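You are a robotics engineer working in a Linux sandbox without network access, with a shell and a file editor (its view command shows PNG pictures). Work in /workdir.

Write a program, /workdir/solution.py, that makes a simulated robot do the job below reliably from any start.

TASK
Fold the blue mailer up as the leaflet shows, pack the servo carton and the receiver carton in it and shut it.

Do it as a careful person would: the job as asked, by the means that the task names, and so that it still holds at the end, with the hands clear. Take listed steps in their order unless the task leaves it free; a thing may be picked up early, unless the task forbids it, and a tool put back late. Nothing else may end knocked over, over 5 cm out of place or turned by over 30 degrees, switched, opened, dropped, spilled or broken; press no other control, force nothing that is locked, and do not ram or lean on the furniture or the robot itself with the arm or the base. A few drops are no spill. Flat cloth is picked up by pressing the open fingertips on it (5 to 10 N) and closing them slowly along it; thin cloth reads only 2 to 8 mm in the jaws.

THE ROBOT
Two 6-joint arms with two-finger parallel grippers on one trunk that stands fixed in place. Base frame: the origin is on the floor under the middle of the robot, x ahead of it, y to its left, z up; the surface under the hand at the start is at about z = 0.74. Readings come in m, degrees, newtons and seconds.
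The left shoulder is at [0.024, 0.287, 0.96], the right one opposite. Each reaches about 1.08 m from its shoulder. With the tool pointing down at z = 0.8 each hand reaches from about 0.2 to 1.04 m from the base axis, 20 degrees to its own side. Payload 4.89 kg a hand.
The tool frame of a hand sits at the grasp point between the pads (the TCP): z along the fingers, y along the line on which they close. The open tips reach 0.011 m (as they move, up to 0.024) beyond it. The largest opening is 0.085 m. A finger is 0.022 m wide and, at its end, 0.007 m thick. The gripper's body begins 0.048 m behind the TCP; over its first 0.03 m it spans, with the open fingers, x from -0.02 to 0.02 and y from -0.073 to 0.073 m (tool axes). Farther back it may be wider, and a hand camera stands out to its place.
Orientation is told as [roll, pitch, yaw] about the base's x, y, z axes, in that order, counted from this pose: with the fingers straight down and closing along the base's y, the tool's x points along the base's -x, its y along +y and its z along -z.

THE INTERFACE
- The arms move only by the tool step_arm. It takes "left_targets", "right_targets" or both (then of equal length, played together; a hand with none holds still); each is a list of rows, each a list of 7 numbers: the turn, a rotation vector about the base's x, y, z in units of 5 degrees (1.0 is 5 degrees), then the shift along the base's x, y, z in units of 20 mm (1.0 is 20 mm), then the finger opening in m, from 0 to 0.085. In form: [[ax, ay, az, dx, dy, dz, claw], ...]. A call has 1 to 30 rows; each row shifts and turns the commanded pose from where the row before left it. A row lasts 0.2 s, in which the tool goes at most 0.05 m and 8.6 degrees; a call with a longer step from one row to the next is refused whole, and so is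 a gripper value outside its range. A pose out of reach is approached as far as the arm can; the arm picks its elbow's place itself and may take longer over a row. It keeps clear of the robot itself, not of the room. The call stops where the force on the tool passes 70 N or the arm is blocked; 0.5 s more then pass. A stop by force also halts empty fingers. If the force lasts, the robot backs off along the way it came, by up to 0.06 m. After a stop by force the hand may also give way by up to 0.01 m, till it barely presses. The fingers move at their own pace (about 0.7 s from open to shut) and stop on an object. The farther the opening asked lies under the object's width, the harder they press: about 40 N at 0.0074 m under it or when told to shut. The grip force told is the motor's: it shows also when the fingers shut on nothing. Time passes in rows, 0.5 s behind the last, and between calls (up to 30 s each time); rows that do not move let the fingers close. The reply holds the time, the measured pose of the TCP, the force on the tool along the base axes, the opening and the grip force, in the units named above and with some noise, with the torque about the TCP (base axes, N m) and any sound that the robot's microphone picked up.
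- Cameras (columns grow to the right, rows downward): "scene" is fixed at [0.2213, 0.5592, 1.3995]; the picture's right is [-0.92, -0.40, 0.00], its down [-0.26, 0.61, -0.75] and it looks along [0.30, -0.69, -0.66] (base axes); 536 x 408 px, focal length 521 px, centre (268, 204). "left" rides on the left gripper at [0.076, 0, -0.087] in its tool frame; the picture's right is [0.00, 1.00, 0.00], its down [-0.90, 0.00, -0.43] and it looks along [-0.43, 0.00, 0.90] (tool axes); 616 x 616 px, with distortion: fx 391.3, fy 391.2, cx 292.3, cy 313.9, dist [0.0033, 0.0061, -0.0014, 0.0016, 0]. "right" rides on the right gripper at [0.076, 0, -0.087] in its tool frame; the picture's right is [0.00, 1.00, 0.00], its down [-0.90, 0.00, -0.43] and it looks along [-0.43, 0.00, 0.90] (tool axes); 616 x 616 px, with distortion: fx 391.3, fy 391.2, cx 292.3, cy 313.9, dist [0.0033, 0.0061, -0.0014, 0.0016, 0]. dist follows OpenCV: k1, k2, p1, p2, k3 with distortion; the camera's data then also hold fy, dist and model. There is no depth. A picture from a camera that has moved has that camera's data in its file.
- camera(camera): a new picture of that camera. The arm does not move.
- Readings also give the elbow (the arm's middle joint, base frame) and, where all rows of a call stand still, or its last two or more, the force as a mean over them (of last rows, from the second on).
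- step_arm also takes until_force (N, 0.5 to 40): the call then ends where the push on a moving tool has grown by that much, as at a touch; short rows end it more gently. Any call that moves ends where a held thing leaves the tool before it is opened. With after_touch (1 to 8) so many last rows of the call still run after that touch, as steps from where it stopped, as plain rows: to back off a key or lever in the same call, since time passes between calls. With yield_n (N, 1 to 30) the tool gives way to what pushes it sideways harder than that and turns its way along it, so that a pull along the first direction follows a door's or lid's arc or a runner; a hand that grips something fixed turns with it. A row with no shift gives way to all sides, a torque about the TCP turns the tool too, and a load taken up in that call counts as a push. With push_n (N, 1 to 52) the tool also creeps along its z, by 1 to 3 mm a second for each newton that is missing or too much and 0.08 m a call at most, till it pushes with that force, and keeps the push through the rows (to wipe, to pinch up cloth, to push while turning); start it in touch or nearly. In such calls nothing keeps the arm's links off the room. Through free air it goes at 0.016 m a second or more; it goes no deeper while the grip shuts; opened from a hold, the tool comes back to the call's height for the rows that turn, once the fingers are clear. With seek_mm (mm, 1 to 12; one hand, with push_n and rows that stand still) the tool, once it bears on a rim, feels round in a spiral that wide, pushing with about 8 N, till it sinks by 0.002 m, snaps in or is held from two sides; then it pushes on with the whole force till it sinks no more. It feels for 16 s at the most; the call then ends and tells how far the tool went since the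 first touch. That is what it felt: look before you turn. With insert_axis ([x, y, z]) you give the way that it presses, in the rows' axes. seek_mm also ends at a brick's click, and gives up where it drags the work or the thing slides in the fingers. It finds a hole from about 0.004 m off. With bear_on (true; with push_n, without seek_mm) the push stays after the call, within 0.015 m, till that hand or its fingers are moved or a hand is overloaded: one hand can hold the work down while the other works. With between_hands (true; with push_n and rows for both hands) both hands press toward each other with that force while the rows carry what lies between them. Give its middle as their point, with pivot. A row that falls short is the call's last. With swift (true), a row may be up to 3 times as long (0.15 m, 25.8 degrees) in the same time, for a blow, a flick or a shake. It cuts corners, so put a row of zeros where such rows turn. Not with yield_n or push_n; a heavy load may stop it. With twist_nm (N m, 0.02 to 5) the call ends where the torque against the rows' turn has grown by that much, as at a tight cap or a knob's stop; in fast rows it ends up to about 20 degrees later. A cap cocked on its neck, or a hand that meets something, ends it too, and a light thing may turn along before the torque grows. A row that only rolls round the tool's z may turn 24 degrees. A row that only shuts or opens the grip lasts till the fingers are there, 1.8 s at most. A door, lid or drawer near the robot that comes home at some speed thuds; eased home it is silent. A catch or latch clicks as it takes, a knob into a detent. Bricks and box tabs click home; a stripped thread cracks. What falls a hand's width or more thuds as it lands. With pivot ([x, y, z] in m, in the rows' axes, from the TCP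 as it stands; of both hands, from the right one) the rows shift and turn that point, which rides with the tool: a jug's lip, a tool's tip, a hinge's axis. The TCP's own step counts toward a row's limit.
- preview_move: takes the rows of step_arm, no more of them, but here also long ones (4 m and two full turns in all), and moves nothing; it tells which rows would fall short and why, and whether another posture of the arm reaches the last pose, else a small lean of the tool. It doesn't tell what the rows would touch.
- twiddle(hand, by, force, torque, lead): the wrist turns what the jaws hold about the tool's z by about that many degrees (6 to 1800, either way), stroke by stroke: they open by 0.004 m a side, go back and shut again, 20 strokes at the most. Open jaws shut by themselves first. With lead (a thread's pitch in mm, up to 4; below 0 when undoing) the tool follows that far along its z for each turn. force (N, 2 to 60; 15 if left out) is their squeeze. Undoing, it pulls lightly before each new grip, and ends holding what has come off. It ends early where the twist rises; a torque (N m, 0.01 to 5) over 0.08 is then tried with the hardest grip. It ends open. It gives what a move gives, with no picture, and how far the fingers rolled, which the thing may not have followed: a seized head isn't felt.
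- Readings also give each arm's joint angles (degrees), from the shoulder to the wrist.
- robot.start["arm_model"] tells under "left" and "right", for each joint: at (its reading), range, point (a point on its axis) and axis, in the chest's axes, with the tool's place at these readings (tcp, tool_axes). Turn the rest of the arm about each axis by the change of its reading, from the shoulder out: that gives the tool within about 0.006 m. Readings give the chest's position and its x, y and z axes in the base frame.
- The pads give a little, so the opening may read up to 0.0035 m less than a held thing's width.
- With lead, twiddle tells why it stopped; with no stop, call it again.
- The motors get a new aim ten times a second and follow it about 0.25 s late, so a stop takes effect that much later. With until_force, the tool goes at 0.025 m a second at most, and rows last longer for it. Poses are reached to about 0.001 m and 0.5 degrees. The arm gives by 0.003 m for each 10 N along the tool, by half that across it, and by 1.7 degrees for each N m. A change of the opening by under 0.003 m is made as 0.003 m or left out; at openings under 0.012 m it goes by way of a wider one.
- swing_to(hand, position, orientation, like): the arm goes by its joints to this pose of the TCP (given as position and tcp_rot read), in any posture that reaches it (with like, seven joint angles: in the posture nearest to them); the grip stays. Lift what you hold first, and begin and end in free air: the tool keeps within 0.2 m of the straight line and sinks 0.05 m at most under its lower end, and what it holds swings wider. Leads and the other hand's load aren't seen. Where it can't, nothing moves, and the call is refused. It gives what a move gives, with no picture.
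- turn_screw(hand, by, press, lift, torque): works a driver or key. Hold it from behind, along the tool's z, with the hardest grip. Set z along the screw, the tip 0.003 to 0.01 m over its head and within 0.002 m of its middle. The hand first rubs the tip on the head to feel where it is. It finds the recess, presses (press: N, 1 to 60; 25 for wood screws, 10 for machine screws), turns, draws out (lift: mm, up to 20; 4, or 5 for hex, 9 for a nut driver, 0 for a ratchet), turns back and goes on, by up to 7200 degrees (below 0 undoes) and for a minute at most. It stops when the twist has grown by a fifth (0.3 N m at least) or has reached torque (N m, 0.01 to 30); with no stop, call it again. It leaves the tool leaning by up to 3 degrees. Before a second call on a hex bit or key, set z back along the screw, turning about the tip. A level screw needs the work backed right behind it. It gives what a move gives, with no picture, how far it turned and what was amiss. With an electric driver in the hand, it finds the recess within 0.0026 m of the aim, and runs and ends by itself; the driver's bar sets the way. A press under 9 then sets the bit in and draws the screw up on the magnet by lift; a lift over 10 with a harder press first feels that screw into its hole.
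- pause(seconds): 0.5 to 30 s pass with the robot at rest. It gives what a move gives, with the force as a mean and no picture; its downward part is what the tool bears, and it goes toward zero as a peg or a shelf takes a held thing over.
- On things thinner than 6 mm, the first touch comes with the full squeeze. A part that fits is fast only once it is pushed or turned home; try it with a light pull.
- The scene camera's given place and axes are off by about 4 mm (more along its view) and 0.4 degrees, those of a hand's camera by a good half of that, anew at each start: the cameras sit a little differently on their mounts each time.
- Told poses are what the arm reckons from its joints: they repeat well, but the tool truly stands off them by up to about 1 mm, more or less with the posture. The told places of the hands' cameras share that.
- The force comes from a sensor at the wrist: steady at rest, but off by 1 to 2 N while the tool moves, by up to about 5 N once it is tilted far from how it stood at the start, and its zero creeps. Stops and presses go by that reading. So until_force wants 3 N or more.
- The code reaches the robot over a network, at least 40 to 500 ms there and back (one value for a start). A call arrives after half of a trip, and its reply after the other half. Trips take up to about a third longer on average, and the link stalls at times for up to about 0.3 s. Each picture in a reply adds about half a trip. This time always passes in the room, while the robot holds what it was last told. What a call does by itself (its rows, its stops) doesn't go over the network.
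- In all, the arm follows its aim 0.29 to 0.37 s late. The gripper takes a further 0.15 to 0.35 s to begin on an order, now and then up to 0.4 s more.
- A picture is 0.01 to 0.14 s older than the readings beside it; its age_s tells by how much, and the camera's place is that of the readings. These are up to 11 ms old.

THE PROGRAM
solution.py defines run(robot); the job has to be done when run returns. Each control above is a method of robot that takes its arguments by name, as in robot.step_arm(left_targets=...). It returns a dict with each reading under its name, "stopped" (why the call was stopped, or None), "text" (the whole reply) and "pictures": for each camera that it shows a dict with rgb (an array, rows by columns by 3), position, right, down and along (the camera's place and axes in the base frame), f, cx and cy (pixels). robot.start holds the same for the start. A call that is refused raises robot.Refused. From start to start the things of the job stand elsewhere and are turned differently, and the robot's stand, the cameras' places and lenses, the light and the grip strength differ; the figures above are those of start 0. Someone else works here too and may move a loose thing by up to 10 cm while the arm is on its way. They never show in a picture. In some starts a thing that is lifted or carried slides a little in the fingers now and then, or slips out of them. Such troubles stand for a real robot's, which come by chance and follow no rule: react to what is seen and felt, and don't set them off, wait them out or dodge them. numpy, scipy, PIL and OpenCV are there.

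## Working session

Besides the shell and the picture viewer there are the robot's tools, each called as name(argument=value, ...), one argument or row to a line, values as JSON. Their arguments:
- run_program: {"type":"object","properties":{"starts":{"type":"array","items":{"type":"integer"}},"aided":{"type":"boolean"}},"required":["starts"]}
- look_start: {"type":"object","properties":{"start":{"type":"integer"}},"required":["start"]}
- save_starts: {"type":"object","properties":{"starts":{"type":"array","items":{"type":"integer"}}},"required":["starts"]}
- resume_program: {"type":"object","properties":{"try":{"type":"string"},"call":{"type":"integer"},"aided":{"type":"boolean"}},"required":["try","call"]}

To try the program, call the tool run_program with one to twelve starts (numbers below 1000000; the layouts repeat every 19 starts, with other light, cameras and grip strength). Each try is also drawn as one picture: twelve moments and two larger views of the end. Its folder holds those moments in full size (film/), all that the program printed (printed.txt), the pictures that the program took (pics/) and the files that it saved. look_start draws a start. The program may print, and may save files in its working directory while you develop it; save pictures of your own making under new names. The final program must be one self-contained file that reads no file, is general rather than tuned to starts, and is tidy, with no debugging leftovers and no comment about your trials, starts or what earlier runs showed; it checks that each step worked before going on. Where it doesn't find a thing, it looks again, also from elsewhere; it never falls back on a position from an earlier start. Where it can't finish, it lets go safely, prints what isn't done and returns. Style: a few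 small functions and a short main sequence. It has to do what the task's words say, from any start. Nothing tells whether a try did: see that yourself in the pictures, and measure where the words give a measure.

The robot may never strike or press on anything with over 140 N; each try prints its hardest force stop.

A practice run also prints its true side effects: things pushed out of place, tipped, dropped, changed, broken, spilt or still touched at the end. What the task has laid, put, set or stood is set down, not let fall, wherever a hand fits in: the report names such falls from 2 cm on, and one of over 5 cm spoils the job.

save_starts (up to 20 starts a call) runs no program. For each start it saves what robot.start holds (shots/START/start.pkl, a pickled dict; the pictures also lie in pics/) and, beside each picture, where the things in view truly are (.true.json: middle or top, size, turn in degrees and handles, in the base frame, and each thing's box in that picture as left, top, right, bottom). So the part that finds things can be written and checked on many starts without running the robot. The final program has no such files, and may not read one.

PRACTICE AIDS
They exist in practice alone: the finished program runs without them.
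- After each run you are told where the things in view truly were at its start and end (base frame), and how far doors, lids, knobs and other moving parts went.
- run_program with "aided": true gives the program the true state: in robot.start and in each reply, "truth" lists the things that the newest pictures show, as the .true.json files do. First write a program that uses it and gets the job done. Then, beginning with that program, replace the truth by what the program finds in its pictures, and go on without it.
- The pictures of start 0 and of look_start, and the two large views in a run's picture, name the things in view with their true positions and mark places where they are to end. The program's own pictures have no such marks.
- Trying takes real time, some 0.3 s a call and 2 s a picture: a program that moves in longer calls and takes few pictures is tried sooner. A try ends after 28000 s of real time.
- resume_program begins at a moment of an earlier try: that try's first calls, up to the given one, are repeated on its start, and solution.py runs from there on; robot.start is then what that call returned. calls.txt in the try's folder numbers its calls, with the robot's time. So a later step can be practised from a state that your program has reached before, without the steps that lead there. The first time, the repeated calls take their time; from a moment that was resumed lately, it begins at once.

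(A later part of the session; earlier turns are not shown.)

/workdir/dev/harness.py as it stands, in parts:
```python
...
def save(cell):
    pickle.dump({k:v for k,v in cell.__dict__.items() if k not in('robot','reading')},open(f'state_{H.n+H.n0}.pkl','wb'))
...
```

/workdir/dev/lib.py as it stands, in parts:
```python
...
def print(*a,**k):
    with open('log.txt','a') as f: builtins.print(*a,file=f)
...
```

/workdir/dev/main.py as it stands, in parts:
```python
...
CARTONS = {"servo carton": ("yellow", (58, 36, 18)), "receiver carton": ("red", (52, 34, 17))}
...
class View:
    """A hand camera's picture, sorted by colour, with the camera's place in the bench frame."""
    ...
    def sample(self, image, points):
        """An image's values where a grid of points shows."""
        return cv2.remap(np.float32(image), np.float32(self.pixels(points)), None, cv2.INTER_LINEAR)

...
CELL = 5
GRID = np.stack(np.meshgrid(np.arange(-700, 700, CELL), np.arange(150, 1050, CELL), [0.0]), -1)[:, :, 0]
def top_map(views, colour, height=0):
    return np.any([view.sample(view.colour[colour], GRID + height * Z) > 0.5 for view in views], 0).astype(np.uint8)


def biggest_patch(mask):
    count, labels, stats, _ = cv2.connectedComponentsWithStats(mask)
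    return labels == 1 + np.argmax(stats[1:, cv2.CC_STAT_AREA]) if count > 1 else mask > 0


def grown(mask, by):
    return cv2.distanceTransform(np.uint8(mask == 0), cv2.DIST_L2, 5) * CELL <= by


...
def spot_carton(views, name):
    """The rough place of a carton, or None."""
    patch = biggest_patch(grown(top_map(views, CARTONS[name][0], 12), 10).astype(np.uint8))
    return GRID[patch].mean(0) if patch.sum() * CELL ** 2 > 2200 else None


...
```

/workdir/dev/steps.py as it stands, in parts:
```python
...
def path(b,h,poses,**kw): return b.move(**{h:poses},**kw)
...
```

run_program(
  starts=[109,113,102,111,114,117],
)

```text
start 109: the program ran to its end; ended at 1020 s after 435 calls; force stops 0; side effects: none; picture: runs/058_start109/film.png
truly, at the start (base frame, m): blue mailer middle [0.574, -0.104, 0.741], turned -73.0 degrees; servo carton middle [0.574, 0.344, 0.749], turned 89.0 degrees; blue mailer inside top [0.578, -0.103, 0.743], turned -73.0 degrees; receiver carton middle [0.77, -0.361, 0.748], turned -108.0 degrees; blue mailer right inner wall middle [0.631, -0.295, 0.741], turned to 0.0 degrees (shut 90.0, open 0.0); blue mailer right wall top middle [0.621, -0.262, 0.741], turned to 0.0 degrees (shut 90.0, open 0.0); blue mailer left inner wall middle [0.518, 0.087, 0.741], turned to 0.0 degrees (shut 90.0, open 0.0); blue mailer left lid wing middle [0.711, 0.051, 0.741], turned to 0.0 degrees (shut 90.0, open 0.0); blue mailer left back ear middle [0.623, 0.036, 0.741], turned to 0.0 degrees (shut 90.0, open 0.0); blue mailer right outer wall middle [0.611, -0.229, 0.741], turned to -0.0 degrees (shut 90.0, open 0.0); blue mailer left wall top middle [0.527, 0.054, 0.741], turned to 0.0 degrees (shut 90.0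, open 0.0); blue mailer right front ear middle [0.526, -0.244, 0.741], turned to -0.0 degrees (shut 90.0, open 0.0); blue mailer right back ear middle [0.692, -0.194, 0.741], turned to 0.0 degrees (shut 90.0, open 0.0); blue mailer left outer wall middle [0.537, 0.021, 0.741], turned to -0.0 degrees (shut 90.0, open 0.0); blue mailer right lid wing middle [0.773, -0.16, 0.741], turned to 0.0 degrees (shut 90.0, open 0.0); blue mailer left front ear middle [0.457, -0.014, 0.741], turned to -0.0 degrees (shut 90.0, open 0.0)
truly, at the end (base frame, m): blue mailer middle [0.569, 0.006, 0.741], turned -87.0 degrees; blue mailer right wall top middle [0.574, -0.089, 0.804], turned to 91.8 degrees (shut 90.0, open 0.0); blue mailer left wall top middle [0.563, 0.102, 0.804], turned to 90.6 degrees (shut 90.0, open 0.0); blue mailer right outer wall middle [0.575, -0.092, 0.773], turned to 89.6 degrees (shut 90.0, open 0.0); blue mailer left outer wall middle [0.563, 0.105, 0.773], turned to 89.6 degrees (shut 90.0, open 0.0); blue mailer right inner wall middle [0.574, -0.085, 0.773], turned to 87.5 degrees (shut 90.0, open 0.0); blue mailer right lid wing middle [0.575, -0.079, 0.779], turned to 93.7 degrees (shut 90.0, open 0.0); blue mailer left lid wing middle [0.564, 0.093, 0.779], turned to 92.1 degrees (shut 90.0, open 0.0); blue mailer left inner wall middle [0.563, 0.098, 0.773], turned to 88.8 degrees (shut 90.0, open 0.0); blue mailer lid middle [0.569, 0.006, 0.802], turned to 91.2 degrees (shut 90.0, open 0.0); blue mailer front wall middle [0.512, 0.003, 0.773], turned to 89.2 degrees (shut 90.0, open 0.0); blue mailer tuck flap middle [0.515, 0.003, 0.772], turned to 88.4 degrees (shut 90.0, open 0.0); blue mailer back wall middle [0.624, 0.01, 0.773],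 turned to 91.2 degrees (shut 90.0, open 0.0)
truly, parts that move: blue mailer right inner wall turns from 90 (shut) to 0 (open) degrees: 0 at the start, 0 to 109.2 on the way, 87.5 at the end; blue mailer right wall top turns from 90 (shut) to 0 (open) degrees: 0 at the start, 0 to 99.6 on the way, 91.8 at the end; blue mailer left inner wall turns from 90 (shut) to 0 (open) degrees: 0 at the start, 0 to 109.1 on the way, 88.8 at the end; blue mailer left lid wing turns from 90 (shut) to 0 (open) degrees: 0 at the start, 0 to 158.8 on the way, 92.1 at the end; blue mailer left back ear turns from 90 (shut) to 0 (open) degrees: 0 at the start, -64.7 to 149.2 on the way, 89.5 at the end; blue mailer right outer wall turns from 90 (shut) to 0 (open) degrees: -0 at the start, -0 to 90.4 on the way, 89.6 at the end; blue mailer left wall top turns from 90 (shut) to 0 (open) degrees: 0 at the start, 0 to 94.4 on the way, 90.6 at the end; blue mailer right front ear turns from 90 (shut) to 0 (open) degrees: -0 at the start, -45.4 to 153.3 on the way, 89.5 at the end
The mailer is folded, packed and shut.

start 113: the program ran to its end; ended at 1065 s after 438 calls; force stops 0; side effects: none; picture: runs/058_start113/film.png
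truly, at the start (base frame, m): blue mailer middle [0.43, 0.074, 0.741], turned -62.0 degrees; servo carton middle [0.451, 0.346, 0.749], turned -46.0 degrees; blue mailer inside top [0.434, 0.076, 0.743], turned -62.0 degrees; receiver carton middle [0.467, -0.24, 0.748], turned -92.0 degrees; blue mailer left lid wing middle [0.533, 0.253, 0.741], turned to 0.0 degrees (shut 90.0, open 0.0); blue mailer right inner wall middle [0.523, -0.102, 0.741], turned to 0.0 degrees (shut 90.0, open 0.0); blue mailer right back ear middle [0.563, 0.008, 0.741], turned to 0.0 degrees (shut 90.0, open 0.0); blue mailer right wall top middle [0.507, -0.072, 0.741], turned to 0.0 degrees (shut 90.0, open 0.0); blue mailer right lid wing middle [0.636, 0.058, 0.741], turned to 0.0 degrees (shut 90.0, open 0.0); blue mailer tuck flap middle [0.658, 0.194, 0.741], turned to -0.0 degrees (shut 90.0, open 0.0); blue mailer right outer wall middle [0.491, -0.041, 0.741], turned to -0.0 degrees (shut 90.0, open 0.0); blue mailer left back ear middle [0.451, 0.22, 0.741], turned to 0.0 degrees (shut 90.0, open 0.0); blue mailer lid middle [0.584, 0.155, 0.741], turned to -0.0 degrees (shut 90.0, open 0.0); leaflet middle [0.868, 0.101, 0.873], turned -86.0 degrees; blue mailer back wall middle [0.508, 0.115, 0.741], turned to -0.0 degrees (shut 90.0, open 0.0); blue mailer right front ear middle [0.409, -0.073, 0.741], turned to -0.0 degrees (shut 90.0, open 0.0)
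truly, at the end (base frame, m): blue mailer middle [0.495, 0.004, 0.741], turned -87.0 degrees; blue mailer left wall top middle [0.49, 0.099, 0.805], turned to 90.4 degrees (shut 90.0, open 0.0); blue mailer right wall top middle [0.499, -0.091, 0.804], turned to 92.4 degrees (shut 90.0, open 0.0); blue mailer left outer wall middle [0.49, 0.103, 0.773], turned to 89.6 degrees (shut 90.0, open 0.0); blue mailer right outer wall middle [0.5, -0.094, 0.773], turned to 89.6 degrees (shut 90.0, open 0.0); blue mailer right front ear middle [0.468, -0.092, 0.772], turned to 89.5 degrees (shut 90.0, open 0.0); blue mailer left lid wing middle [0.491, 0.09, 0.779], turned to 92.5 degrees (shut 90.0, open 0.0); blue mailer left inner wall middle [0.49, 0.095, 0.773], turned to 88.9 degrees (shut 90.0, open 0.0); blue mailer right lid wing middle [0.5, -0.082, 0.779], turned to 91.9 degrees (shut 90.0, open 0.0); blue mailer right inner wall middle [0.499, -0.087, 0.773], turned to 87.0 degrees (shut 90.0, open 0.0); blue mailer lid middle [0.495, 0.004, 0.802], turned to 91.2 degrees (shut 90.0, open 0.0); blue mailer front wall middle [0.438, 0.001, 0.773], turned to 89.2 degrees (shut 90.0, open 0.0); blue mailer tuck flap middle [0.441, 0.001, 0.772], turned to 88.4 degrees (shut 90.0, open 0.0); blue mailer back wall middle [0.55, 0.007, 0.773], turned to 91.2 degrees (shut 90.0, open 0.0); leaflet middle [0.868, 0.101, 0.873], turned -86.0 degrees
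truly, parts that move: blue mailer left lid wing turns from 90 (shut) to 0 (open) degrees: 0 at the start, 0 to 160.8 on the way, 92.5 at the end; blue mailer right inner wall turns from 90 (shut) to 0 (open) degrees: 0 at the start, -0.1 to 109.1 on the way, 87 at the end; blue mailer right back ear turns from 90 (shut) to 0 (open) degrees: 0 at the start, -63 to 148.3 on the way, 89.5 at the end; blue mailer right wall top turns from 90 (shut) to 0 (open) degrees: 0 at the start, -0.1 to 99.6 on the way, 92.4 at the end; blue mailer right lid wing turns from 90 (shut) to 0 (open) degrees: 0 at the start, 0 to 157.3 on the way, 91.9 at the end; blue mailer tuck flap turns from 90 (shut) to 0 (open) degrees: -0 at the start, -0.4 to 114.8 on the way, 88.4 at the end; blue mailer right outer wall turns from 90 (shut) to 0 (open) degrees: -0 at the start, -0 to 90.4 on the way, 89.6 at the end; blue mailer left back ear turns from 90 (shut) to 0 (open) degrees: 0 at the start, -63 to 148.9 on the way, 89.5 at the end
The mailer is folded, packed and shut.

start 102: the program ran to its end; ended at 147 s after 79 calls; force stops 0; side effects: spares box flap is still touched; picture: runs/058_start102/film.png
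truly, at the start (base frame, m): blue mailer middle [0.592, 0.04, 0.741], turned -85.0 degrees; servo carton middle [0.6, 0.495, 0.749], turned -66.0 degrees; blue mailer inside top [0.596, 0.041, 0.743], turned -85.0 degrees; receiver carton middle [0.551, -0.264, 0.748], turned 126.0 degrees; blue mailer right inner wall middle [0.609, -0.158, 0.741], turned to 0.0 degrees (shut 90.0, open 0.0); blue mailer right wall top middle [0.606, -0.124, 0.741], turned to 0.0 degrees (shut 90.0, open 0.0); blue mailer right outer wall middle [0.603, -0.089, 0.741], turned to -0.0 degrees (shut 90.0, open 0.0); blue mailer left inner wall middle [0.574, 0.239, 0.741], turned to 0.0 degrees (shut 90.0, open 0.0); blue mailer right front ear middle [0.516, -0.087, 0.741], turned to -0.0 degrees (shut 90.0, open 0.0); blue mailer left wall top middle [0.577, 0.204, 0.741], turned to 0.0 degrees (shut 90.0, open 0.0); blue mailer left outer wall middle [0.58, 0.17, 0.741], turned to -0.0 degrees (shut 90.0, open 0.0); blue mailer right back ear middle [0.688, -0.072, 0.741], turned to 0.0 degrees (shut 90.0, open 0.0); blue mailer left front ear middle [0.495, 0.152, 0.741], turned to -0.0 degrees (shut 90.0, open 0.0); blue mailer left back ear middle [0.667, 0.167, 0.741], turned to 0.0 degrees (shut 90.0, open 0.0); blue mailer front wall middle [0.504, 0.032, 0.741], turned to 0.0 degrees (shut 90.0, open 0.0); blue mailer right lid wing middle [0.775, -0.054, 0.741], turned to 0.0 degrees (shut 90.0, open 0.0)
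truly, at the end (base frame, m): blue mailer middle [0.377, 0.114, 0.073], turned -99.0 degrees; servo carton middle [0.6, 0.495, 0.749], turned -66.0 degrees; blue mailer inside top [0.373, 0.115, 0.072], turned -99.0 degrees; receiver carton middle [0.564, -0.34, 0.748], turned 180.0 degrees
truly, parts that move: blue mailer right inner wall turns from 90 (shut) to 0 (open) degrees: 0 at the start, 0 to 0 on the way, -0 at the end; blue mailer right wall top turns from 90 (shut) to 0 (open) degrees: 0 at the start, 0 to 0 on the way, -0 at the end; blue mailer right outer wall turns from 90 (shut) to 0 (open) degrees: -0 at the start, -0 to 0.1 on the way, 0.1 at the end; blue mailer left inner wall turns from 90 (shut) to 0 (open) degrees: 0 at the start, 0 to 0 on the way, -0 at the end; blue mailer right front ear turns from 90 (shut) to 0 (open) degrees: -0 at the start, -0 to -0 on the way, 0 at the end; blue mailer left wall top turns from 90 (shut) to 0 (open) degrees: 0 at the start, 0 to 0 on the way, -0 at the end; blue mailer left outer wall turns from 90 (shut) to 0 (open) degrees: -0 at the start, -0 to 0.1 on the way, -0 at the end; blue mailer right back ear turns from 90 (shut) to 0 (open) degrees: 0 at the start, 0 to 0.1 on the way, 0.1 at the end
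Stopped: a pose is out of reach. Not done: raising the front and back wall; folding the ears in; locking the side walls; packing the cartons; folding the lid's flaps; shutting the lid.

start 111: the program ran to its end; ended at 987 s after 456 calls; force stops 0; side effects: none; picture: runs/058_start111/film.png
truly, at the start (base frame, m): blue mailer middle [0.615, -0.09, 0.741], turned 32.0 degrees; servo carton middle [0.682, 0.242, 0.749], turned 25.0 degrees; blue mailer inside top [0.613, -0.086, 0.743], turned 32.0 degrees; receiver carton middle [0.558, -0.404, 0.748], turned 47.0 degrees; blue mailer right lid wing middle [0.617, 0.117, 0.741], turned to 0.0 degrees (shut 90.0, open 0.0); blue mailer tuck flap middle [0.48, 0.129, 0.741], turned to -0.0 degrees (shut 90.0, open 0.0); blue mailer lid middle [0.524, 0.059, 0.741], turned to -0.0 degrees (shut 90.0, open 0.0); blue mailer right back ear middle [0.672, 0.047, 0.741], turned to 0.0 degrees (shut 90.0, open 0.0); blue mailer back wall middle [0.569, -0.015, 0.741], turned to -0.0 degrees (shut 90.0, open 0.0); blue mailer left front ear middle [0.559, -0.227, 0.741], turned to -0.0 degrees (shut 90.0, open 0.0); blue mailer left lid wing middle [0.43, 0.001, 0.741], turned to 0.0 degrees (shut 90.0, open 0.0); blue mailer right outer wall middle [0.726, -0.021, 0.741], turned to -0.0 degrees (shut 90.0, open 0.0); blue mailer right wall top middle [0.756, -0.003, 0.741], turned to 0.0 degrees (shut 90.0, open 0.0); blue mailer front wall middle [0.662, -0.164, 0.741], turned to 0.0 degrees (shut 90.0, open 0.0); blue mailer right inner wall middle [0.785, 0.015, 0.741], turned to 0.0 degrees (shut 90.0, open 0.0); blue mailer left back ear middle [0.468, -0.079, 0.741], turned to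 0.0 degrees (shut 90.0, open 0.0)
truly, at the end (base frame, m): blue mailer middle [0.572, 0.001, 0.741], turned -89.0 degrees; blue mailer left wall top middle [0.57, 0.096, 0.804], turned to 90.6 degrees (shut 90.0, open 0.0); blue mailer right wall top middle [0.573, -0.094, 0.804], turned to 92.0 degrees (shut 90.0, open 0.0); blue mailer left outer wall middle [0.57, 0.1, 0.773], turned to 89.6 degrees (shut 90.0, open 0.0); blue mailer right outer wall middle [0.574, -0.097, 0.773], turned to 89.6 degrees (shut 90.0, open 0.0); blue mailer left inner wall middle [0.57, 0.092, 0.773], turned to 88.7 degrees (shut 90.0, open 0.0); blue mailer left lid wing middle [0.571, 0.087, 0.779], turned to 93.8 degrees (shut 90.0, open 0.0); blue mailer right inner wall middle [0.573, -0.09, 0.773], turned to 87.4 degrees (shut 90.0, open 0.0); blue mailer right lid wing middle [0.574, -0.084, 0.779], turned to 93.7 degrees (shut 90.0, open 0.0); blue mailer lid middle [0.572, 0.001, 0.802], turned to 91.2 degrees (shut 90.0, open 0.0); blue mailer front wall middle [0.515, 0.0, 0.773], turned to 89.2 degrees (shut 90.0, open 0.0); blue mailer tuck flap middle [0.518, 0.0, 0.772], turned to 88.4 degrees (shut 90.0, open 0.0); blue mailer back wall middle [0.628, 0.002, 0.773], turned to 91.2 degrees (shut 90.0, open 0.0)
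truly, parts that move: blue mailer right lid wing turns from 90 (shut) to 0 (open) degrees: 0 at the start, 0 to 160.3 on the way, 93.7 at the end; blue mailer tuck flap turns from 90 (shut) to 0 (open) degrees: -0 at the start, -0.4 to 112.7 on the way, 88.4 at the end; blue mailer lid turns from 90 (shut) to 0 (open) degrees: -0 at the start, -5 to 91.2 on the way, 91.2 at the end; blue mailer right back ear turns from 90 (shut) to 0 (open) degrees: 0 at the start, -54.4 to 149.8 on the way, 89.5 at the end; blue mailer back wall turns from 90 (shut) to 0 (open) degrees: -0 at the start, -0 to 155.5 on the way, 91.2 at the end; blue mailer left front ear turns from 90 (shut) to 0 (open) degrees: -0 at the start, -58 to 158.8 on the way, 89.5 at the end; blue mailer left lid wing turns from 90 (shut) to 0 (open) degrees: 0 at the start, 0 to 160.6 on the way, 93.8 at the end; blue mailer right outer wall turns from 90 (shut) to 0 (open) degrees: -0 at the start, -0 to 90.4 on the way, 89.6 at the end
The mailer is folded, packed and shut.

start 114: the program ran to its end; ended at 1012 s after 418 calls; force stops 0; side effects: none; picture: runs/058_start114/film.png
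truly, at the start (base frame, m): blue mailer middle [0.491, -0.07, 0.741], turned 157.0 degrees; servo carton middle [0.455, 0.192, 0.749], turned -44.0 degrees; blue mailer inside top [0.489, -0.073, 0.743], turned 157.0 degrees; receiver carton middle [0.545, -0.372, 0.748], turned 70.0 degrees; blue mailer left lid wing middle [0.524, -0.274, 0.741], turned to 0.0 degrees (shut 90.0, open 0.0); blue mailer tuck flap middle [0.39, -0.306, 0.741], turned to -0.0 degrees (shut 90.0, open 0.0); blue mailer left back ear middle [0.567, -0.197, 0.741], turned to 0.0 degrees (shut 90.0, open 0.0); blue mailer lid middle [0.423, -0.23, 0.741], turned to -0.0 degrees (shut 90.0, open 0.0); blue mailer back wall middle [0.456, -0.151, 0.741], turned to -0.0 degrees (shut 90.0, open 0.0); blue mailer front wall middle [0.525, 0.011, 0.741], turned to 0.0 degrees (shut 90.0, open 0.0); blue mailer left wall top middle [0.643, -0.134, 0.741], turned to 0.0 degrees (shut 90.0, open 0.0); blue mailer left inner wall middle [0.674, -0.148, 0.741], turned to 0.0 degrees (shut 90.0, open 0.0); blue mailer left outer wall middle [0.611, -0.121, 0.741], turned to -0.0 degrees (shut 90.0, open 0.0); blue mailer right front ear middle [0.415, 0.057, 0.741], turned to -0.0 degrees (shut 90.0, open 0.0); blue mailer left front ear middle [0.635, -0.037, 0.741], turned to -0.0 degrees (shut 90.0, open 0.0); blue mailer right lid wing middle [0.321, -0.187, 0.741], turned to 0.0 degrees (shut 90.0, open 0.0)
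truly, at the end (base frame, m): blue mailer left wall top middle [0.467, 0.101, 0.804], turned to 90.7 degrees (shut 90.0, open 0.0); blue mailer right wall top middle [0.47, -0.09, 0.804], turned to 91.9 degrees (shut 90.0, open 0.0); blue mailer left outer wall middle [0.467, 0.104, 0.773], turned to 89.6 degrees (shut 90.0, open 0.0); blue mailer right outer wall middle [0.47, -0.093, 0.773], turned to 89.6 degrees (shut 90.0, open 0.0); blue mailer left inner wall middle [0.467, 0.097, 0.773], turned to 88.7 degrees (shut 90.0, open 0.0); blue mailer left lid wing middle [0.468, 0.091, 0.779], turned to 94.6 degrees (shut 90.0, open 0.0); blue mailer right inner wall middle [0.47, -0.086, 0.773], turned to 87.5 degrees (shut 90.0, open 0.0); blue mailer right lid wing middle [0.471, -0.08, 0.779], turned to 93.9 degrees (shut 90.0, open 0.0); blue mailer lid middle [0.469, 0.006, 0.802], turned to 91.2 degrees (shut 90.0, open 0.0); blue mailer front wall middle [0.411, 0.005, 0.773], turned to 89.2 degrees (shut 90.0, open 0.0); blue mailer tuck flap middle [0.415, 0.005, 0.772], turned to 88.4 degrees (shut 90.0, open 0.0); blue mailer back wall middle [0.524, 0.007, 0.773], turned to 91.2 degrees (shut 90.0, open 0.0); leaflet middle [0.839, -0.1, 0.873], turned -90.0 degrees
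truly, parts that move: blue mailer left lid wing turns from 90 (shut) to 0 (open) degrees: 0 at the start, 0 to 160.7 on the way, 94.6 at the end; blue mailer tuck flap turns from 90 (shut) to 0 (open) degrees: -0 at the start, -0 to 114.6 on the way, 88.4 at the end; blue mailer left back ear turns from 90 (shut) to 0 (open) degrees: 0 at the start, -52.7 to 149.4 on the way, 89.5 at the end; blue mailer lid turns from 90 (shut) to 0 (open) degrees: -0 at the start, -5.8 to 91.2 on the way, 91.2 at the end; blue mailer back wall turns from 90 (shut) to 0 (open) degrees: -0 at the start, -0 to 154.9 on the way, 91.2 at the end; blue mailer front wall turns from 90 (shut) to 0 (open) degrees: 0 at the start, 0 to 154.4 on the way, 89.2 at the end; blue mailer left wall top turns from 90 (shut) to 0 (open) degrees: 0 at the start, 0 to 94.3 on the way, 90.7 at the end; blue mailer left inner wall turns from 90 (shut) to 0 (open) degrees: 0 at the start, -0.2 to 110.5 on the way, 88.7 at the end
The mailer is folded, packed and shut.

start 117: the program ran to its end; ended at 931 s after 415 calls; force stops 0; side effects: none; picture: runs/058_start117/film.png
truly, at the start (base frame, m): blue mailer middle [0.494, 0.077, 0.741], turned 134.0 degrees; servo carton middle [0.555, 0.32, 0.749], turned 166.0 degrees; blue mailer inside top [0.491, 0.074, 0.743], turned 134.0 degrees; receiver carton middle [0.386, -0.308, 0.748], turned -56.0 degrees; blue mailer left back ear middle [0.514, -0.07, 0.741], turned to 0.0 degrees (shut 90.0, open 0.0); blue mailer left lid wing middle [0.444, -0.124, 0.741], turned to 0.0 degrees (shut 90.0, open 0.0); blue mailer left inner wall middle [0.631, -0.067, 0.741], turned to 0.0 degrees (shut 90.0, open 0.0); blue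 mailer left wall top middle [0.608, -0.042, 0.741], turned to 0.0 degrees (shut 90.0, open 0.0); blue mailer left outer wall middle [0.584, -0.017, 0.741], turned to -0.0 degrees (shut 90.0, open 0.0); blue mailer right front ear middle [0.474, 0.223, 0.741], turned to -0.0 degrees (shut 90.0, open 0.0); blue mailer front wall middle [0.557, 0.138, 0.741], turned to 0.0 degrees (shut 90.0, open 0.0); blue mailer back wall middle [0.43, 0.016, 0.741], turned to -0.0 degrees (shut 90.0, open 0.0); blue mailer lid middle [0.368, -0.044, 0.741], turned to -0.0 degrees (shut 90.0, open 0.0); blue mailer left front ear middle [0.639, 0.05, 0.741], turned to -0.0 degrees (shut 90.0, open 0.0); blue mailer tuck flap middle [0.308, -0.101, 0.741], turned to -0.0 degrees (shut 90.0, open 0.0); blue mailer right outer wall middle [0.404, 0.171, 0.741], turned to -0.0 degrees (shut 90.0, open 0.0)
truly, at the end (base frame, m): blue mailer middle [0.499, 0.005, 0.741], turned -89.0 degrees; blue mailer left wall top middle [0.497, 0.1, 0.805], turned to 90.4 degrees (shut 90.0, open 0.0); blue mailer right wall top middle [0.501, -0.091, 0.804], turned to 92.2 degrees (shut 90.0, open 0.0); blue mailer left outer wall middle [0.497, 0.103, 0.773], turned to 89.6 degrees (shut 90.0, open 0.0); blue mailer right outer wall middle [0.501, -0.094, 0.773], turned to 89.6 degrees (shut 90.0, open 0.0); blue mailer left lid wing middle [0.498, 0.09, 0.779], turned to 93.5 degrees (shut 90.0, open 0.0); blue mailer right inner wall middle [0.501, -0.087, 0.773], turned to 87.1 degrees (shut 90.0, open 0.0); blue mailer right lid wing middle [0.501, -0.081, 0.779], turned to 93.4 degrees (shut 90.0, open 0.0); blue mailer lid middle [0.499, 0.005, 0.802], turned to 91.2 degrees (shut 90.0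, open 0.0); blue mailer front wall middle [0.442, 0.004, 0.773], turned to 89.2 degrees (shut 90.0, open 0.0); blue mailer tuck flap middle [0.445, 0.004, 0.772], turned to 88.4 degrees (shut 90.0, open 0.0); blue mailer back wall middle [0.555, 0.005, 0.773], turned to 91.2 degrees (shut 90.0, open 0.0)
truly, parts that move: blue mailer left back ear turns from 90 (shut) to 0 (open) degrees: 0 at the start, -59 to 150.3 on the way, 89.5 at the end; blue mailer left lid wing turns from 90 (shut) to 0 (open) degrees: 0 at the start, 0 to 159.7 on the way, 93.5 at the end; blue mailer left inner wall turns from 90 (shut) to 0 (open) degrees: 0 at the start, 0 to 109.5 on the way, 88.9 at the end; blue mailer left wall top turns from 90 (shut) to 0 (open) degrees: 0 at the start, 0 to 94.1 on the way, 90.4 at the end; blue mailer left outer wall turns from 90 (shut) to 0 (open) degrees: -0 at the start, -0.2 to 90.4 on the way, 89.6 at the end; blue mailer right front ear turns from 90 (shut) to 0 (open) degrees: -0 at the start, -54.2 to 152.6 on the way, 89.5 at the end; blue mailer front wall turns from 90 (shut) to 0 (open) degrees: 0 at the start, 0 to 155.4 on the way, 89.2 at the end; blue mailer back wall turns from 90 (shut) to 0 (open) degrees: -0 at the start, -0 to 156.8 on the way, 91.2 at the end
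The mailer is folded, packed and shut.
```

View /workdir/runs/058_start102/film.png

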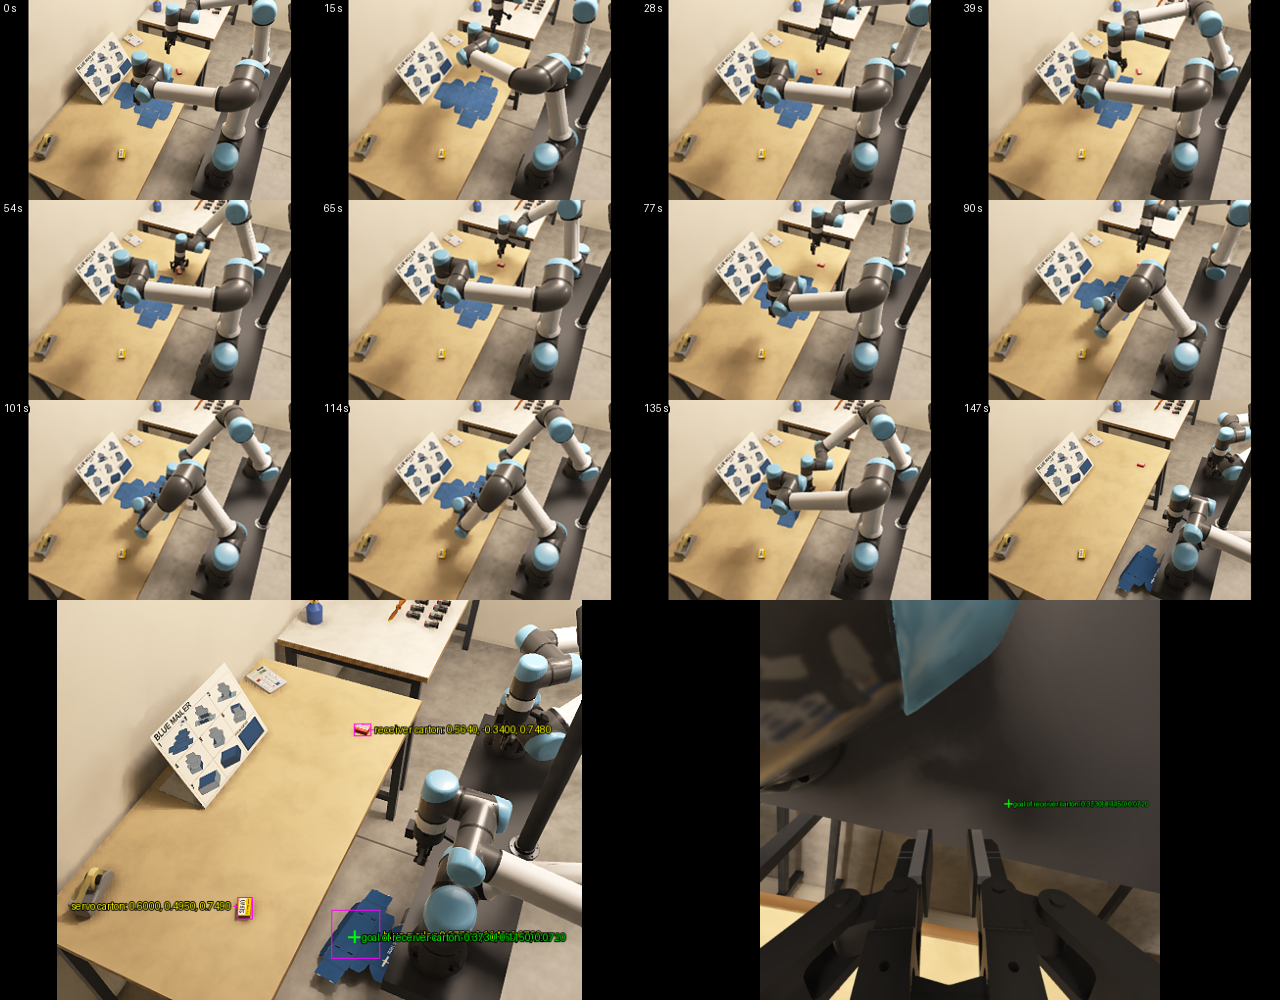

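```bash
cd /workdir/runs/058_start102; ls . pics film; cut -c1-260 calls.txt | tail -60
```

```text
.:
calls.txt
film
film.png
pics
printed.txt
solution.py

film:
00_0s.png
01_15s.png
02_28s.png
03_39s.png
04_54s.png
05_65s.png
06_77s.png
07_90s.png
08_101s.png
09_114s.png
10_135s.png
11_147s.png

pics:
000_left.json
000_left.png
000_right.json
000_right.png
000_scene.json
000_scene.png
002_left.json
002_left.png
003_right.json
003_right.png
006_left.json
006_left.png
007_right.json
007_right.png
010_left.json
010_left.png
013_left.json
013_left.png
016_left.json
016_left.png
020_right.json
020_right.png
022_right.json
022_right.png
026_right.json
026_right.png
030_right.json
030_right.png
032_right.json
032_right.png
045_right.json
045_right.png
047_right.json
047_right.png
052_left.json
052_left.png
053_right.json
053_right.png
064_right.json
064_right.png
20 39.1 s camera
21 42.5 s step_arm
22 47.7 s step_arm
23 47.7 s camera
24 50.9 s step_arm
25 50.9 s camera
26 52.4 s step_arm
27 54.0 s step_arm
28 55.5 s step_arm
29 56.8 s step_arm
30 59.3 s step_arm
31 61.6 s step_arm
32 63.1 s step_arm
33 65.1 s step_arm
34 66.8 s step_arm
35 66.9 s camera
36 69.1 s step_arm
37 69.2 s camera
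38 71.5 s step_arm
39 72.5 s step_arm
40 74.8 s step_arm
41 74.9 s camera
42 75.0 s camera
43 76.8 s step_arm
44 79.7 s step_arm
45 83.4 s step_arm
46 85.1 s step_arm
47 86.2 s step_arm
48 88.2 s step_arm
49 90.5 s step_arm
50 90.5 s camera
51 92.2 s step_arm
52 95.7 s step_arm
53 97.6 s step_arm
54 98.9 s step_arm
55 100.0 s step_arm
56 101.0 s step_arm
57 102.3 s step_arm
58 103.4 s step_arm
59 104.5 s step_arm
60 108.0 s step_arm
61 109.5 s step_arm
62 110.8 s step_arm
63 112.0 s step_arm
64 113.1 s step_arm
65 114.2 s step_arm
66 115.5 s step_arm
67 116.6 s step_arm
68 117.7 s step_arm
69 118.8 s step_arm
70 119.9 s step_arm
71 126.6 s step_arm
72 127.5 s step_arm
73 129.3 s step_arm
74 131.4 s step_arm
75 134.7 s step_arm
76 141.3 s step_arm
77 142.8 s step_arm
78 146.2 s step_arm
79 147.3 s step_arm
```

```bash
cd /workdir/dev; cat ov.py | head -40; cat > edge.py <<'E'
import sys, json, numpy as np, cv2
from PIL import Image
sys.path.insert(0,'/workdir/dev')
import main as m, glob
def load(run,k=4):
    fs=[f for f in sorted(glob.glob(f'/workdir/runs/{run}/pics/*.png')) if '000_' not in f][:k]
    vs=[]
    for f in fs:
        p=json.load(open(f[:-3]+'json')); p['rgb']=np.array(Image.open(f).convert('RGB'))
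        vs.append(m.View(p,np.zeros(6)))
    return vs
if __name__=='__main__':
    views=load(sys.argv[1])
    print(views[0].picture.keys())
    from main import *
    cartons={name: spot_carton(views, name) for name in CARTONS}
    covered = grown(biggest_patch(top_map(views, "blue")), 15)
    table = biggest_patch(cv2.morphologyEx(top_map(views, "table"), cv2.MORPH_OPEN, np.ones((3, 3), np.uint8)))
    near = GRID[np.argmax(table.sum(1) * CELL > 300), 0, 1]
    for spot in cartons.values():
        covered |= np.linalg.norm(GRID - spot, axis=2) < 60
    free = ~grown(~grown(table | covered, 10), 10) & (GRID[..., 1] >= near)
    ahead = ~free & (np.abs(GRID[..., 0]) < 200) & (GRID[..., 1] > near + 150)
    print(near, GRID[ahead,1].min(initial=1000))
    im=np.stack([table*255,covered*255,free*120],-1).astype(np.uint8)[::-1]
    im=cv2.resize(im,None,fx=4,fy=4,interpolation=0)
    pics=np.hstack([cv2.resize(v.picture['rgb'],(280,280)) for v in views])
    Image.fromarray(np.vstack([im,pics])).save('m1.png')
E
python edge.py 058_start102
```

```text
from ev import *
run=sys.argv[1]; V=load(run); errs=mount(run); ims=[]
for v in V:
    if str(v['n']) in sys.argv[2:]:
        w=mk(v,errs[v['hand']]); S=M.mailer_solids(v["truth"]); p=w.pixels(np.vstack([s.reshape(-1,3) for s in S])); c=(p.min(0)+p.max(0))/2; h=(p.max(0)-p.min(0)).max()/2+12
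        z=700/(2*h); A=np.array([[-z,0,350+z*c[0]],[0,-z,350+z*c[1]]])
        im=cv2.warpAffine(np.ascontiguousarray(w.picture['rgb'][:,:,::-1]),A,(700,700),flags=cv2.INTER_CUBIC)
        mask=cv2.warpAffine(w.shape,A,(700,700),flags=cv2.INTER_LINEAR)>0.5
        cv2.drawContours(im,cv2.findContours(np.uint8(mask),cv2.RETR_LIST,cv2.CHAIN_APPROX_NONE)[0],-1,(0,0,255),1)
        for f in S:
            near=f[np.linalg.norm(f[:,0]-w.place,axis=1).argmin()]
            cv2.polylines(im,[cv2.convexHull(np.int32(16*(w.pixels(near)@A[:,:2].T+A[:,2])))],True,(0,255,255),1,cv2.LINE_AA,4)
        ims.append(im)
cv2.imwrite('m1.png',np.hstack(ims))
dict_keys(['position', 'right', 'down', 'along', 'f', 'cx', 'cy', 'fy', 'dist', 'model', 'age_s', 'rgb'])
215.0 370.0
```

View /workdir/dev/m1.png

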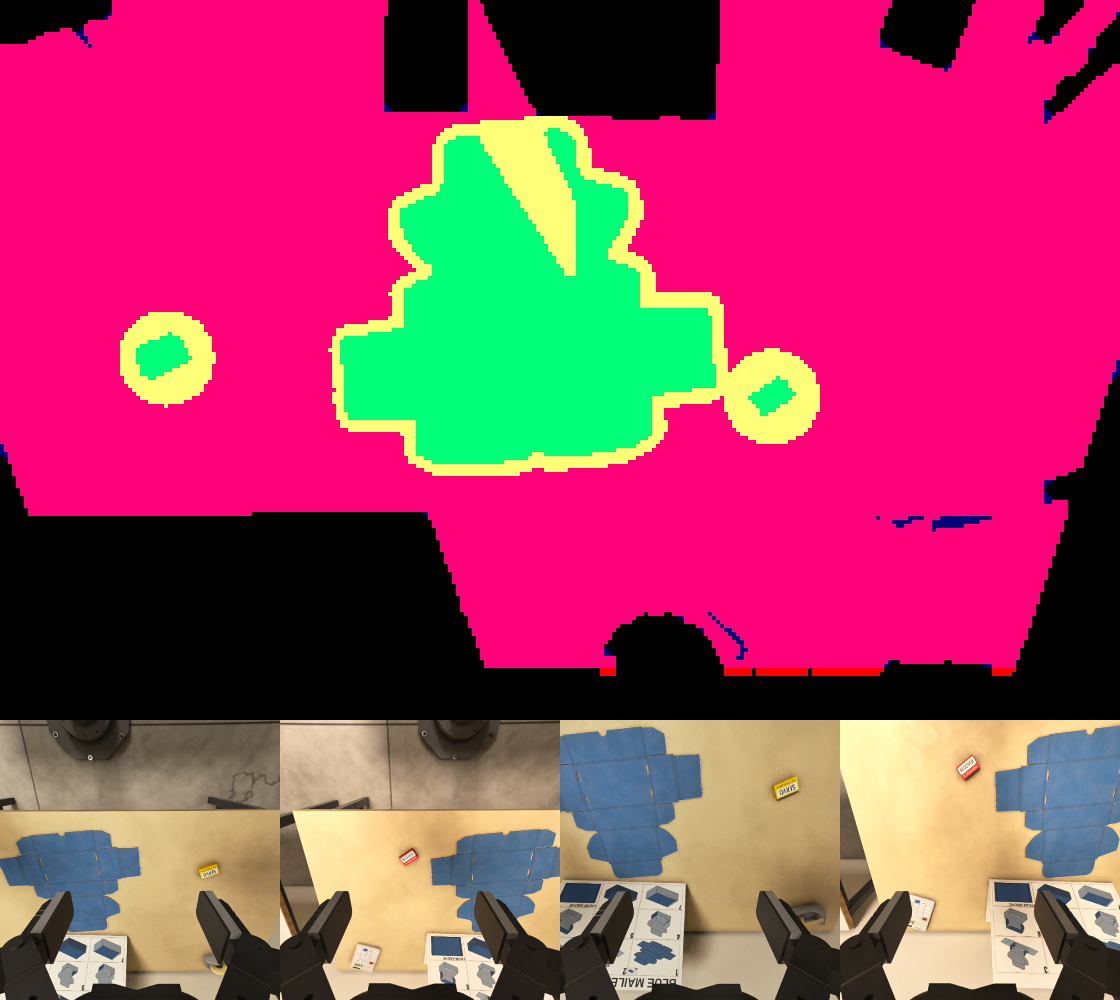

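```bash
cd /workdir/dev; ls ../runs | wc -l; ls ../shots | wc -l; cat > cols.py <<'E'
from edge import *
from main import *
import os
seen={}
for d in sorted(os.listdir('/workdir/runs')):
    fs=[f for f in sorted(glob.glob(f'/workdir/runs/{d}/pics/*.json')) if '000_' not in f][:4]
    if len(fs)<4: continue
    p=json.load(open(fs[0]))['position']
    if abs(p[2]-1.27)>0.03 or abs(p[0]-0.324)>0.02: continue
    seen[int(d.split('start')[1])]=d
json.dump(seen,open('surveys.json','w'))
for s,d in sorted(seen.items()):
    vs=load(d)
    for v in vs[:2]:
        rgb=np.log(v.picture['rgb']+4.0)
        def med(x0,x1,y0,y1,ok=None):
            P=np.stack(np.meshgrid(np.arange(x0,x1,5.),np.arange(y0,y1,5.),[0.]),-1)[:,:,0]
            c=np.stack([v.sample(rgb[...,i],P) for i in range(3)],-1).reshape(-1,3)
            c=c[(c[:,0]>1)&(c[:,0]-c[:,2]>0)]
            if not len(c): return '-'
            return 'R%.2f rg%.2f gb%.2f/%.2f/%.2f'%(np.median(c[:,0]),np.median(c[:,0]-c[:,1]),*np.percentile(c[:,1]-c[:,2],(5,50,95)))
        print(s,'floor',med(-400,400,230,290),'| table',med(-450,450,440,600))
E
python cols.py
```

```text
88
19
0 floor R5.00 rg0.16 gb0.11/0.21/0.35 | table R5.30 rg0.19 gb0.33/0.36/0.39
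0 floor R5.07 rg0.12 gb0.11/0.18/0.35 | table R5.40 rg0.16 gb0.16/0.35/0.38
1 floor R4.91 rg0.10 gb0.07/0.12/0.16 | table R5.43 rg0.12 gb0.27/0.29/0.32
1 floor R5.04 rg0.12 gb0.08/0.12/0.17 | table R5.54 rg0.14 gb0.23/0.29/0.33
2 floor R4.00 rg0.14 gb0.13/0.22/0.34 | table R5.17 rg0.17 gb0.16/0.36/0.41
2 floor R4.41 rg0.02 gb0.07/0.13/0.23 | table R5.36 rg0.07 gb0.10/0.28/0.35
3 floor R4.60 rg0.04 gb0.02/0.08/0.16 | table R5.20 rg0.09 gb0.24/0.27/0.35
3 floor R5.06 rg0.17 gb0.08/0.13/0.20 | table R5.53 rg0.22 gb0.30/0.33/0.36
4 floor R4.53 rg0.17 gb0.12/0.21/0.34 | table R5.27 rg0.21 gb0.34/0.35/0.37
4 floor R4.87 rg0.15 gb0.12/0.20/0.35 | table R5.40 rg0.19 gb0.32/0.35/0.36
5 floor R4.64 rg0.12 gb0.11/0.17/0.29 | table R5.31 rg0.15 gb0.22/0.35/0.43
5 floor R4.86 rg0.10 gb0.08/0.14/0.24 | table R5.42 rg0.13 gb0.25/0.32/0.37
6 floor R5.31 rg0.03 gb0.02/0.15/0.22 | table R5.37 rg0.05 gb0.18/0.22/0.28
6 floor R5.23 rg0.11 gb0.07/0.24/0.29 | table R5.28 rg0.13 gb0.24/0.29/0.32
7 floor R4.44 rg0.12 gb0.08/0.13/0.19 | table R5.30 rg0.16 gb0.28/0.31/0.34
7 floor R4.52 rg0.13 gb0.08/0.13/0.19 | table R5.33 rg0.17 gb0.23/0.31/0.35
8 floor R4.83 rg0.08 gb0.04/0.09/0.14 | table R5.45 rg0.15 gb0.27/0.29/0.33
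8 floor R4.66 rg0.07 gb0.04/0.09/0.14 | table R5.34 rg0.12 gb0.23/0.28/0.32
9 floor R4.83 rg0.11 gb0.06/0.11/0.20 | table R5.43 rg0.17 gb0.23/0.32/0.35
9 floor R4.69 rg0.06 gb0.06/0.10/0.20 | table R5.29 rg0.12 gb0.24/0.30/0.34
10 floor R5.01 rg0.12 gb0.06/0.11/0.16 | table R5.55 rg0.10 gb0.27/0.29/0.32
10 floor R4.96 rg0.14 gb0.08/0.12/0.17 | table R5.42 rg0.19 gb0.19/0.31/0.34
11 floor R4.79 rg0.10 gb0.11/0.15/0.21 | table R5.37 rg0.15 gb0.21/0.34/0.39
11 floor R4.94 rg0.09 gb0.06/0.10/0.16 | table R5.45 rg0.15 gb0.26/0.30/0.33
12 floor R4.83 rg0.16 gb0.12/0.17/0.23 | table R5.41 rg0.20 gb0.35/0.36/0.38
12 floor R4.69 rg0.13 gb0.11/0.16/0.23 | table R5.32 rg0.18 gb0.24/0.36/0.38
13 floor R4.65 rg0.15 gb0.06/0.13/0.19 | table R5.31 rg0.18 gb0.27/0.29/0.31
13 floor R4.73 rg0.13 gb0.06/0.12/0.17 | table R5.46 rg0.15 gb0.22/0.27/0.30
15 floor R5.00 rg0.08 gb0.05/0.10/0.14 | table R5.47 rg0.11 gb0.09/0.28/0.40
15 floor R5.09 rg0.09 gb0.06/0.10/0.15 | table R5.55 rg0.09 gb0.11/0.28/0.36
16 floor R4.80 rg0.09 gb0.07/0.12/0.16 | table R5.34 rg0.13 gb0.28/0.29/0.31
16 floor R4.97 rg0.16 gb0.09/0.13/0.19 | table R5.51 rg0.19 gb0.12/0.30/0.34
17 floor R4.49 rg0.11 gb0.04/0.09/0.13 | table R5.35 rg0.16 gb0.19/0.27/0.30
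17 floor R4.45 rg0.12 gb0.05/0.10/0.15 | table R5.25 rg0.16 gb0.17/0.28/0.31
28 floor R4.64 rg0.09 gb0.07/0.11/0.18 | table R5.20 rg0.17 gb0.28/0.34/0.38
28 floor R5.00 rg0.07 gb0.07/0.11/0.17 | table R5.55 rg0.14 gb0.26/0.33/0.35
31 floor R4.68 rg0.11 gb0.11/0.16/0.22 | table R5.28 rg0.15 gb0.33/0.34/0.37
31 floor R4.78 rg0.12 gb0.13/0.18/0.24 | table R5.24 rg0.17 gb0.25/0.36/0.39
102 floor R4.67 rg0.11 gb0.14/0.18/0.25 | table R5.41 rg0.13 gb0.31/0.36/0.41
102 floor R4.73 rg0.16 gb0.17/0.21/0.29 | table R5.52 rg0.18 gb0.28/0.39/0.45
109 floor R4.83 rg0.11 gb0.06/0.11/0.15 | table R5.38 rg0.16 gb0.27/0.29/0.33
109 floor R4.72 rg0.03 gb0.03/0.08/0.11 | table R5.25 rg0.08 gb0.22/0.25/0.29
111 floor R4.67 rg0.04 gb0.09/0.13/0.19 | table R5.23 rg0.09 gb0.31/0.33/0.34
111 floor R4.84 rg0.10 gb0.11/0.15/0.21 | table R5.39 rg0.15 gb0.14/0.34/0.37
113 floor R4.77 rg0.13 gb0.11/0.16/0.32 | table R5.40 rg0.14 gb0.20/0.33/0.40
113 floor R4.88 rg0.12 gb0.11/0.16/0.31 | table R5.47 rg0.15 gb0.27/0.35/0.39
114 floor R4.90 rg0.10 gb0.01/0.08/0.25 | table R5.28 rg0.15 gb0.24/0.26/0.28
114 floor R5.07 rg0.16 gb0.07/0.16/0.31 | table R5.36 rg0.20 gb0.14/0.31/0.33
117 floor R4.63 rg0.07 gb0.03/0.09/0.17 | table R5.28 rg0.10 gb0.26/0.29/0.37
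117 floor R4.70 rg0.14 gb0.08/0.14/0.22 | table R5.33 rg0.19 gb0.28/0.34/0.38
```

```bash
cd /workdir/dev; cat > edge2.py <<'E'
from edge import *
from main import *
def tbl(v,pct=75,k=0.75):
    rgb = cv2.GaussianBlur(np.asarray(v.picture["rgb"], np.float32), (0, 0), 0.7) + 4
    red, green, blue = np.log(rgb).transpose(2, 0, 1)
    warmth=red-blue; y=green-blue
    plain=(warmth>0.1)&(warmth<1)&(red>4.2)
    usual=np.percentile(y[plain],pct)
    return plain&(y>k*usual)
if __name__=='__main__':
  seen=json.load(open('surveys.json'))
  ims=[]
  for s,d in sorted(seen.items(),key=lambda t:(int(t[0])%19,int(t[0]))):
    views=load(d); out=[]
    for new in (0,1):
        if new:
            for v in views: v.colour['table']=tbl(v)
        cartons={name: spot_carton(views, name) for name in CARTONS}
        covered = grown(biggest_patch(top_map(views, "blue")), 15)
        table = biggest_patch(cv2.morphologyEx(top_map(views, "table"), cv2.MORPH_OPEN, np.ones((3, 3), np.uint8)))
        near = GRID[np.argmax(table.sum(1) * CELL > 300), 0, 1]
        for spot in cartons.values():
            covered |= np.linalg.norm(GRID - spot, axis=2) < 60
        free = ~grown(~grown(table | covered, 10), 10) & (GRID[..., 1] >= near)
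        ahead = ~free & (np.abs(GRID[..., 0]) < 200) & (GRID[..., 1] > near + 150)
        out+=[near, GRID[ahead,1].min(initial=1000)]
    print(s,int(s)%19,out)
    im=np.ascontiguousarray(np.stack([table*200,covered*200,free*120],-1).astype(np.uint8)[::-1])
    cv2.putText(im,s,(5,170),0,0.6,(255,255,255),1)
    ims.append(np.pad(im,((2,2),(2,2),(0,0)),constant_values=255))
  while len(ims)%5: ims.append(ims[0]*0)
  Image.fromarray(np.vstack([np.hstack(ims[i:i+5]) for i in range(0,len(ims),5)])).save('m1.png')
E
python edge2.py
```

```text
0 0 [np.float64(260.0), np.float64(745.0), np.float64(260.0), np.float64(745.0)]
114 0 [np.float64(260.0), np.float64(750.0), np.float64(265.0), np.float64(750.0)]
1 1 [np.float64(405.0), np.float64(870.0), np.float64(405.0), np.float64(870.0)]
2 2 [np.float64(450.0), np.float64(965.0), np.float64(455.0), np.float64(965.0)]
3 3 [np.float64(310.0), np.float64(775.0), np.float64(315.0), np.float64(770.0)]
117 3 [np.float64(310.0), np.float64(775.0), np.float64(315.0), np.float64(775.0)]
4 4 [np.float64(260.0), np.float64(755.0), np.float64(265.0), np.float64(755.0)]
5 5 [np.float64(265.0), np.float64(870.0), np.float64(405.0), np.float64(865.0)]
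6 6 [np.float64(260.0), np.float64(715.0), np.float64(260.0), np.float64(710.0)]
7 7 [np.float64(405.0), np.float64(895.0), np.float64(405.0), np.float64(895.0)]
102 7 [np.float64(215.0), np.float64(370.0), np.float64(405.0), np.float64(895.0)]
8 8 [np.float64(360.0), np.float64(825.0), np.float64(360.0), np.float64(825.0)]
9 9 [np.float64(405.0), np.float64(905.0), np.float64(405.0), np.float64(905.0)]
28 9 [np.float64(405.0), np.float64(900.0), np.float64(405.0), np.float64(900.0)]
10 10 [np.float64(405.0), np.float64(855.0), np.float64(405.0), np.float64(855.0)]
11 11 [np.float64(360.0), np.float64(860.0), np.float64(365.0), np.float64(860.0)]
12 12 [np.float64(310.0), np.float64(785.0), np.float64(310.0), np.float64(780.0)]
31 12 [np.float64(310.0), np.float64(780.0), np.float64(310.0), np.float64(780.0)]
13 13 [np.float64(310.0), np.float64(745.0), np.float64(315.0), np.float64(740.0)]
109 14 [np.float64(405.0), np.float64(880.0), np.float64(405.0), np.float64(875.0)]
15 15 [np.float64(450.0), np.float64(945.0), np.float64(450.0), np.float64(945.0)]
16 16 [np.float64(405.0), np.float64(875.0), np.float64(405.0), np.float64(875.0)]
111 16 [np.float64(405.0), np.float64(870.0), np.float64(405.0), np.float64(870.0)]
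17 17 [np.float64(355.0), np.float64(760.0), np.float64(355.0), np.float64(760.0)]
113 18 [np.float64(310.0), np.float64(770.0), np.float64(310.0), np.float64(770.0)]
```

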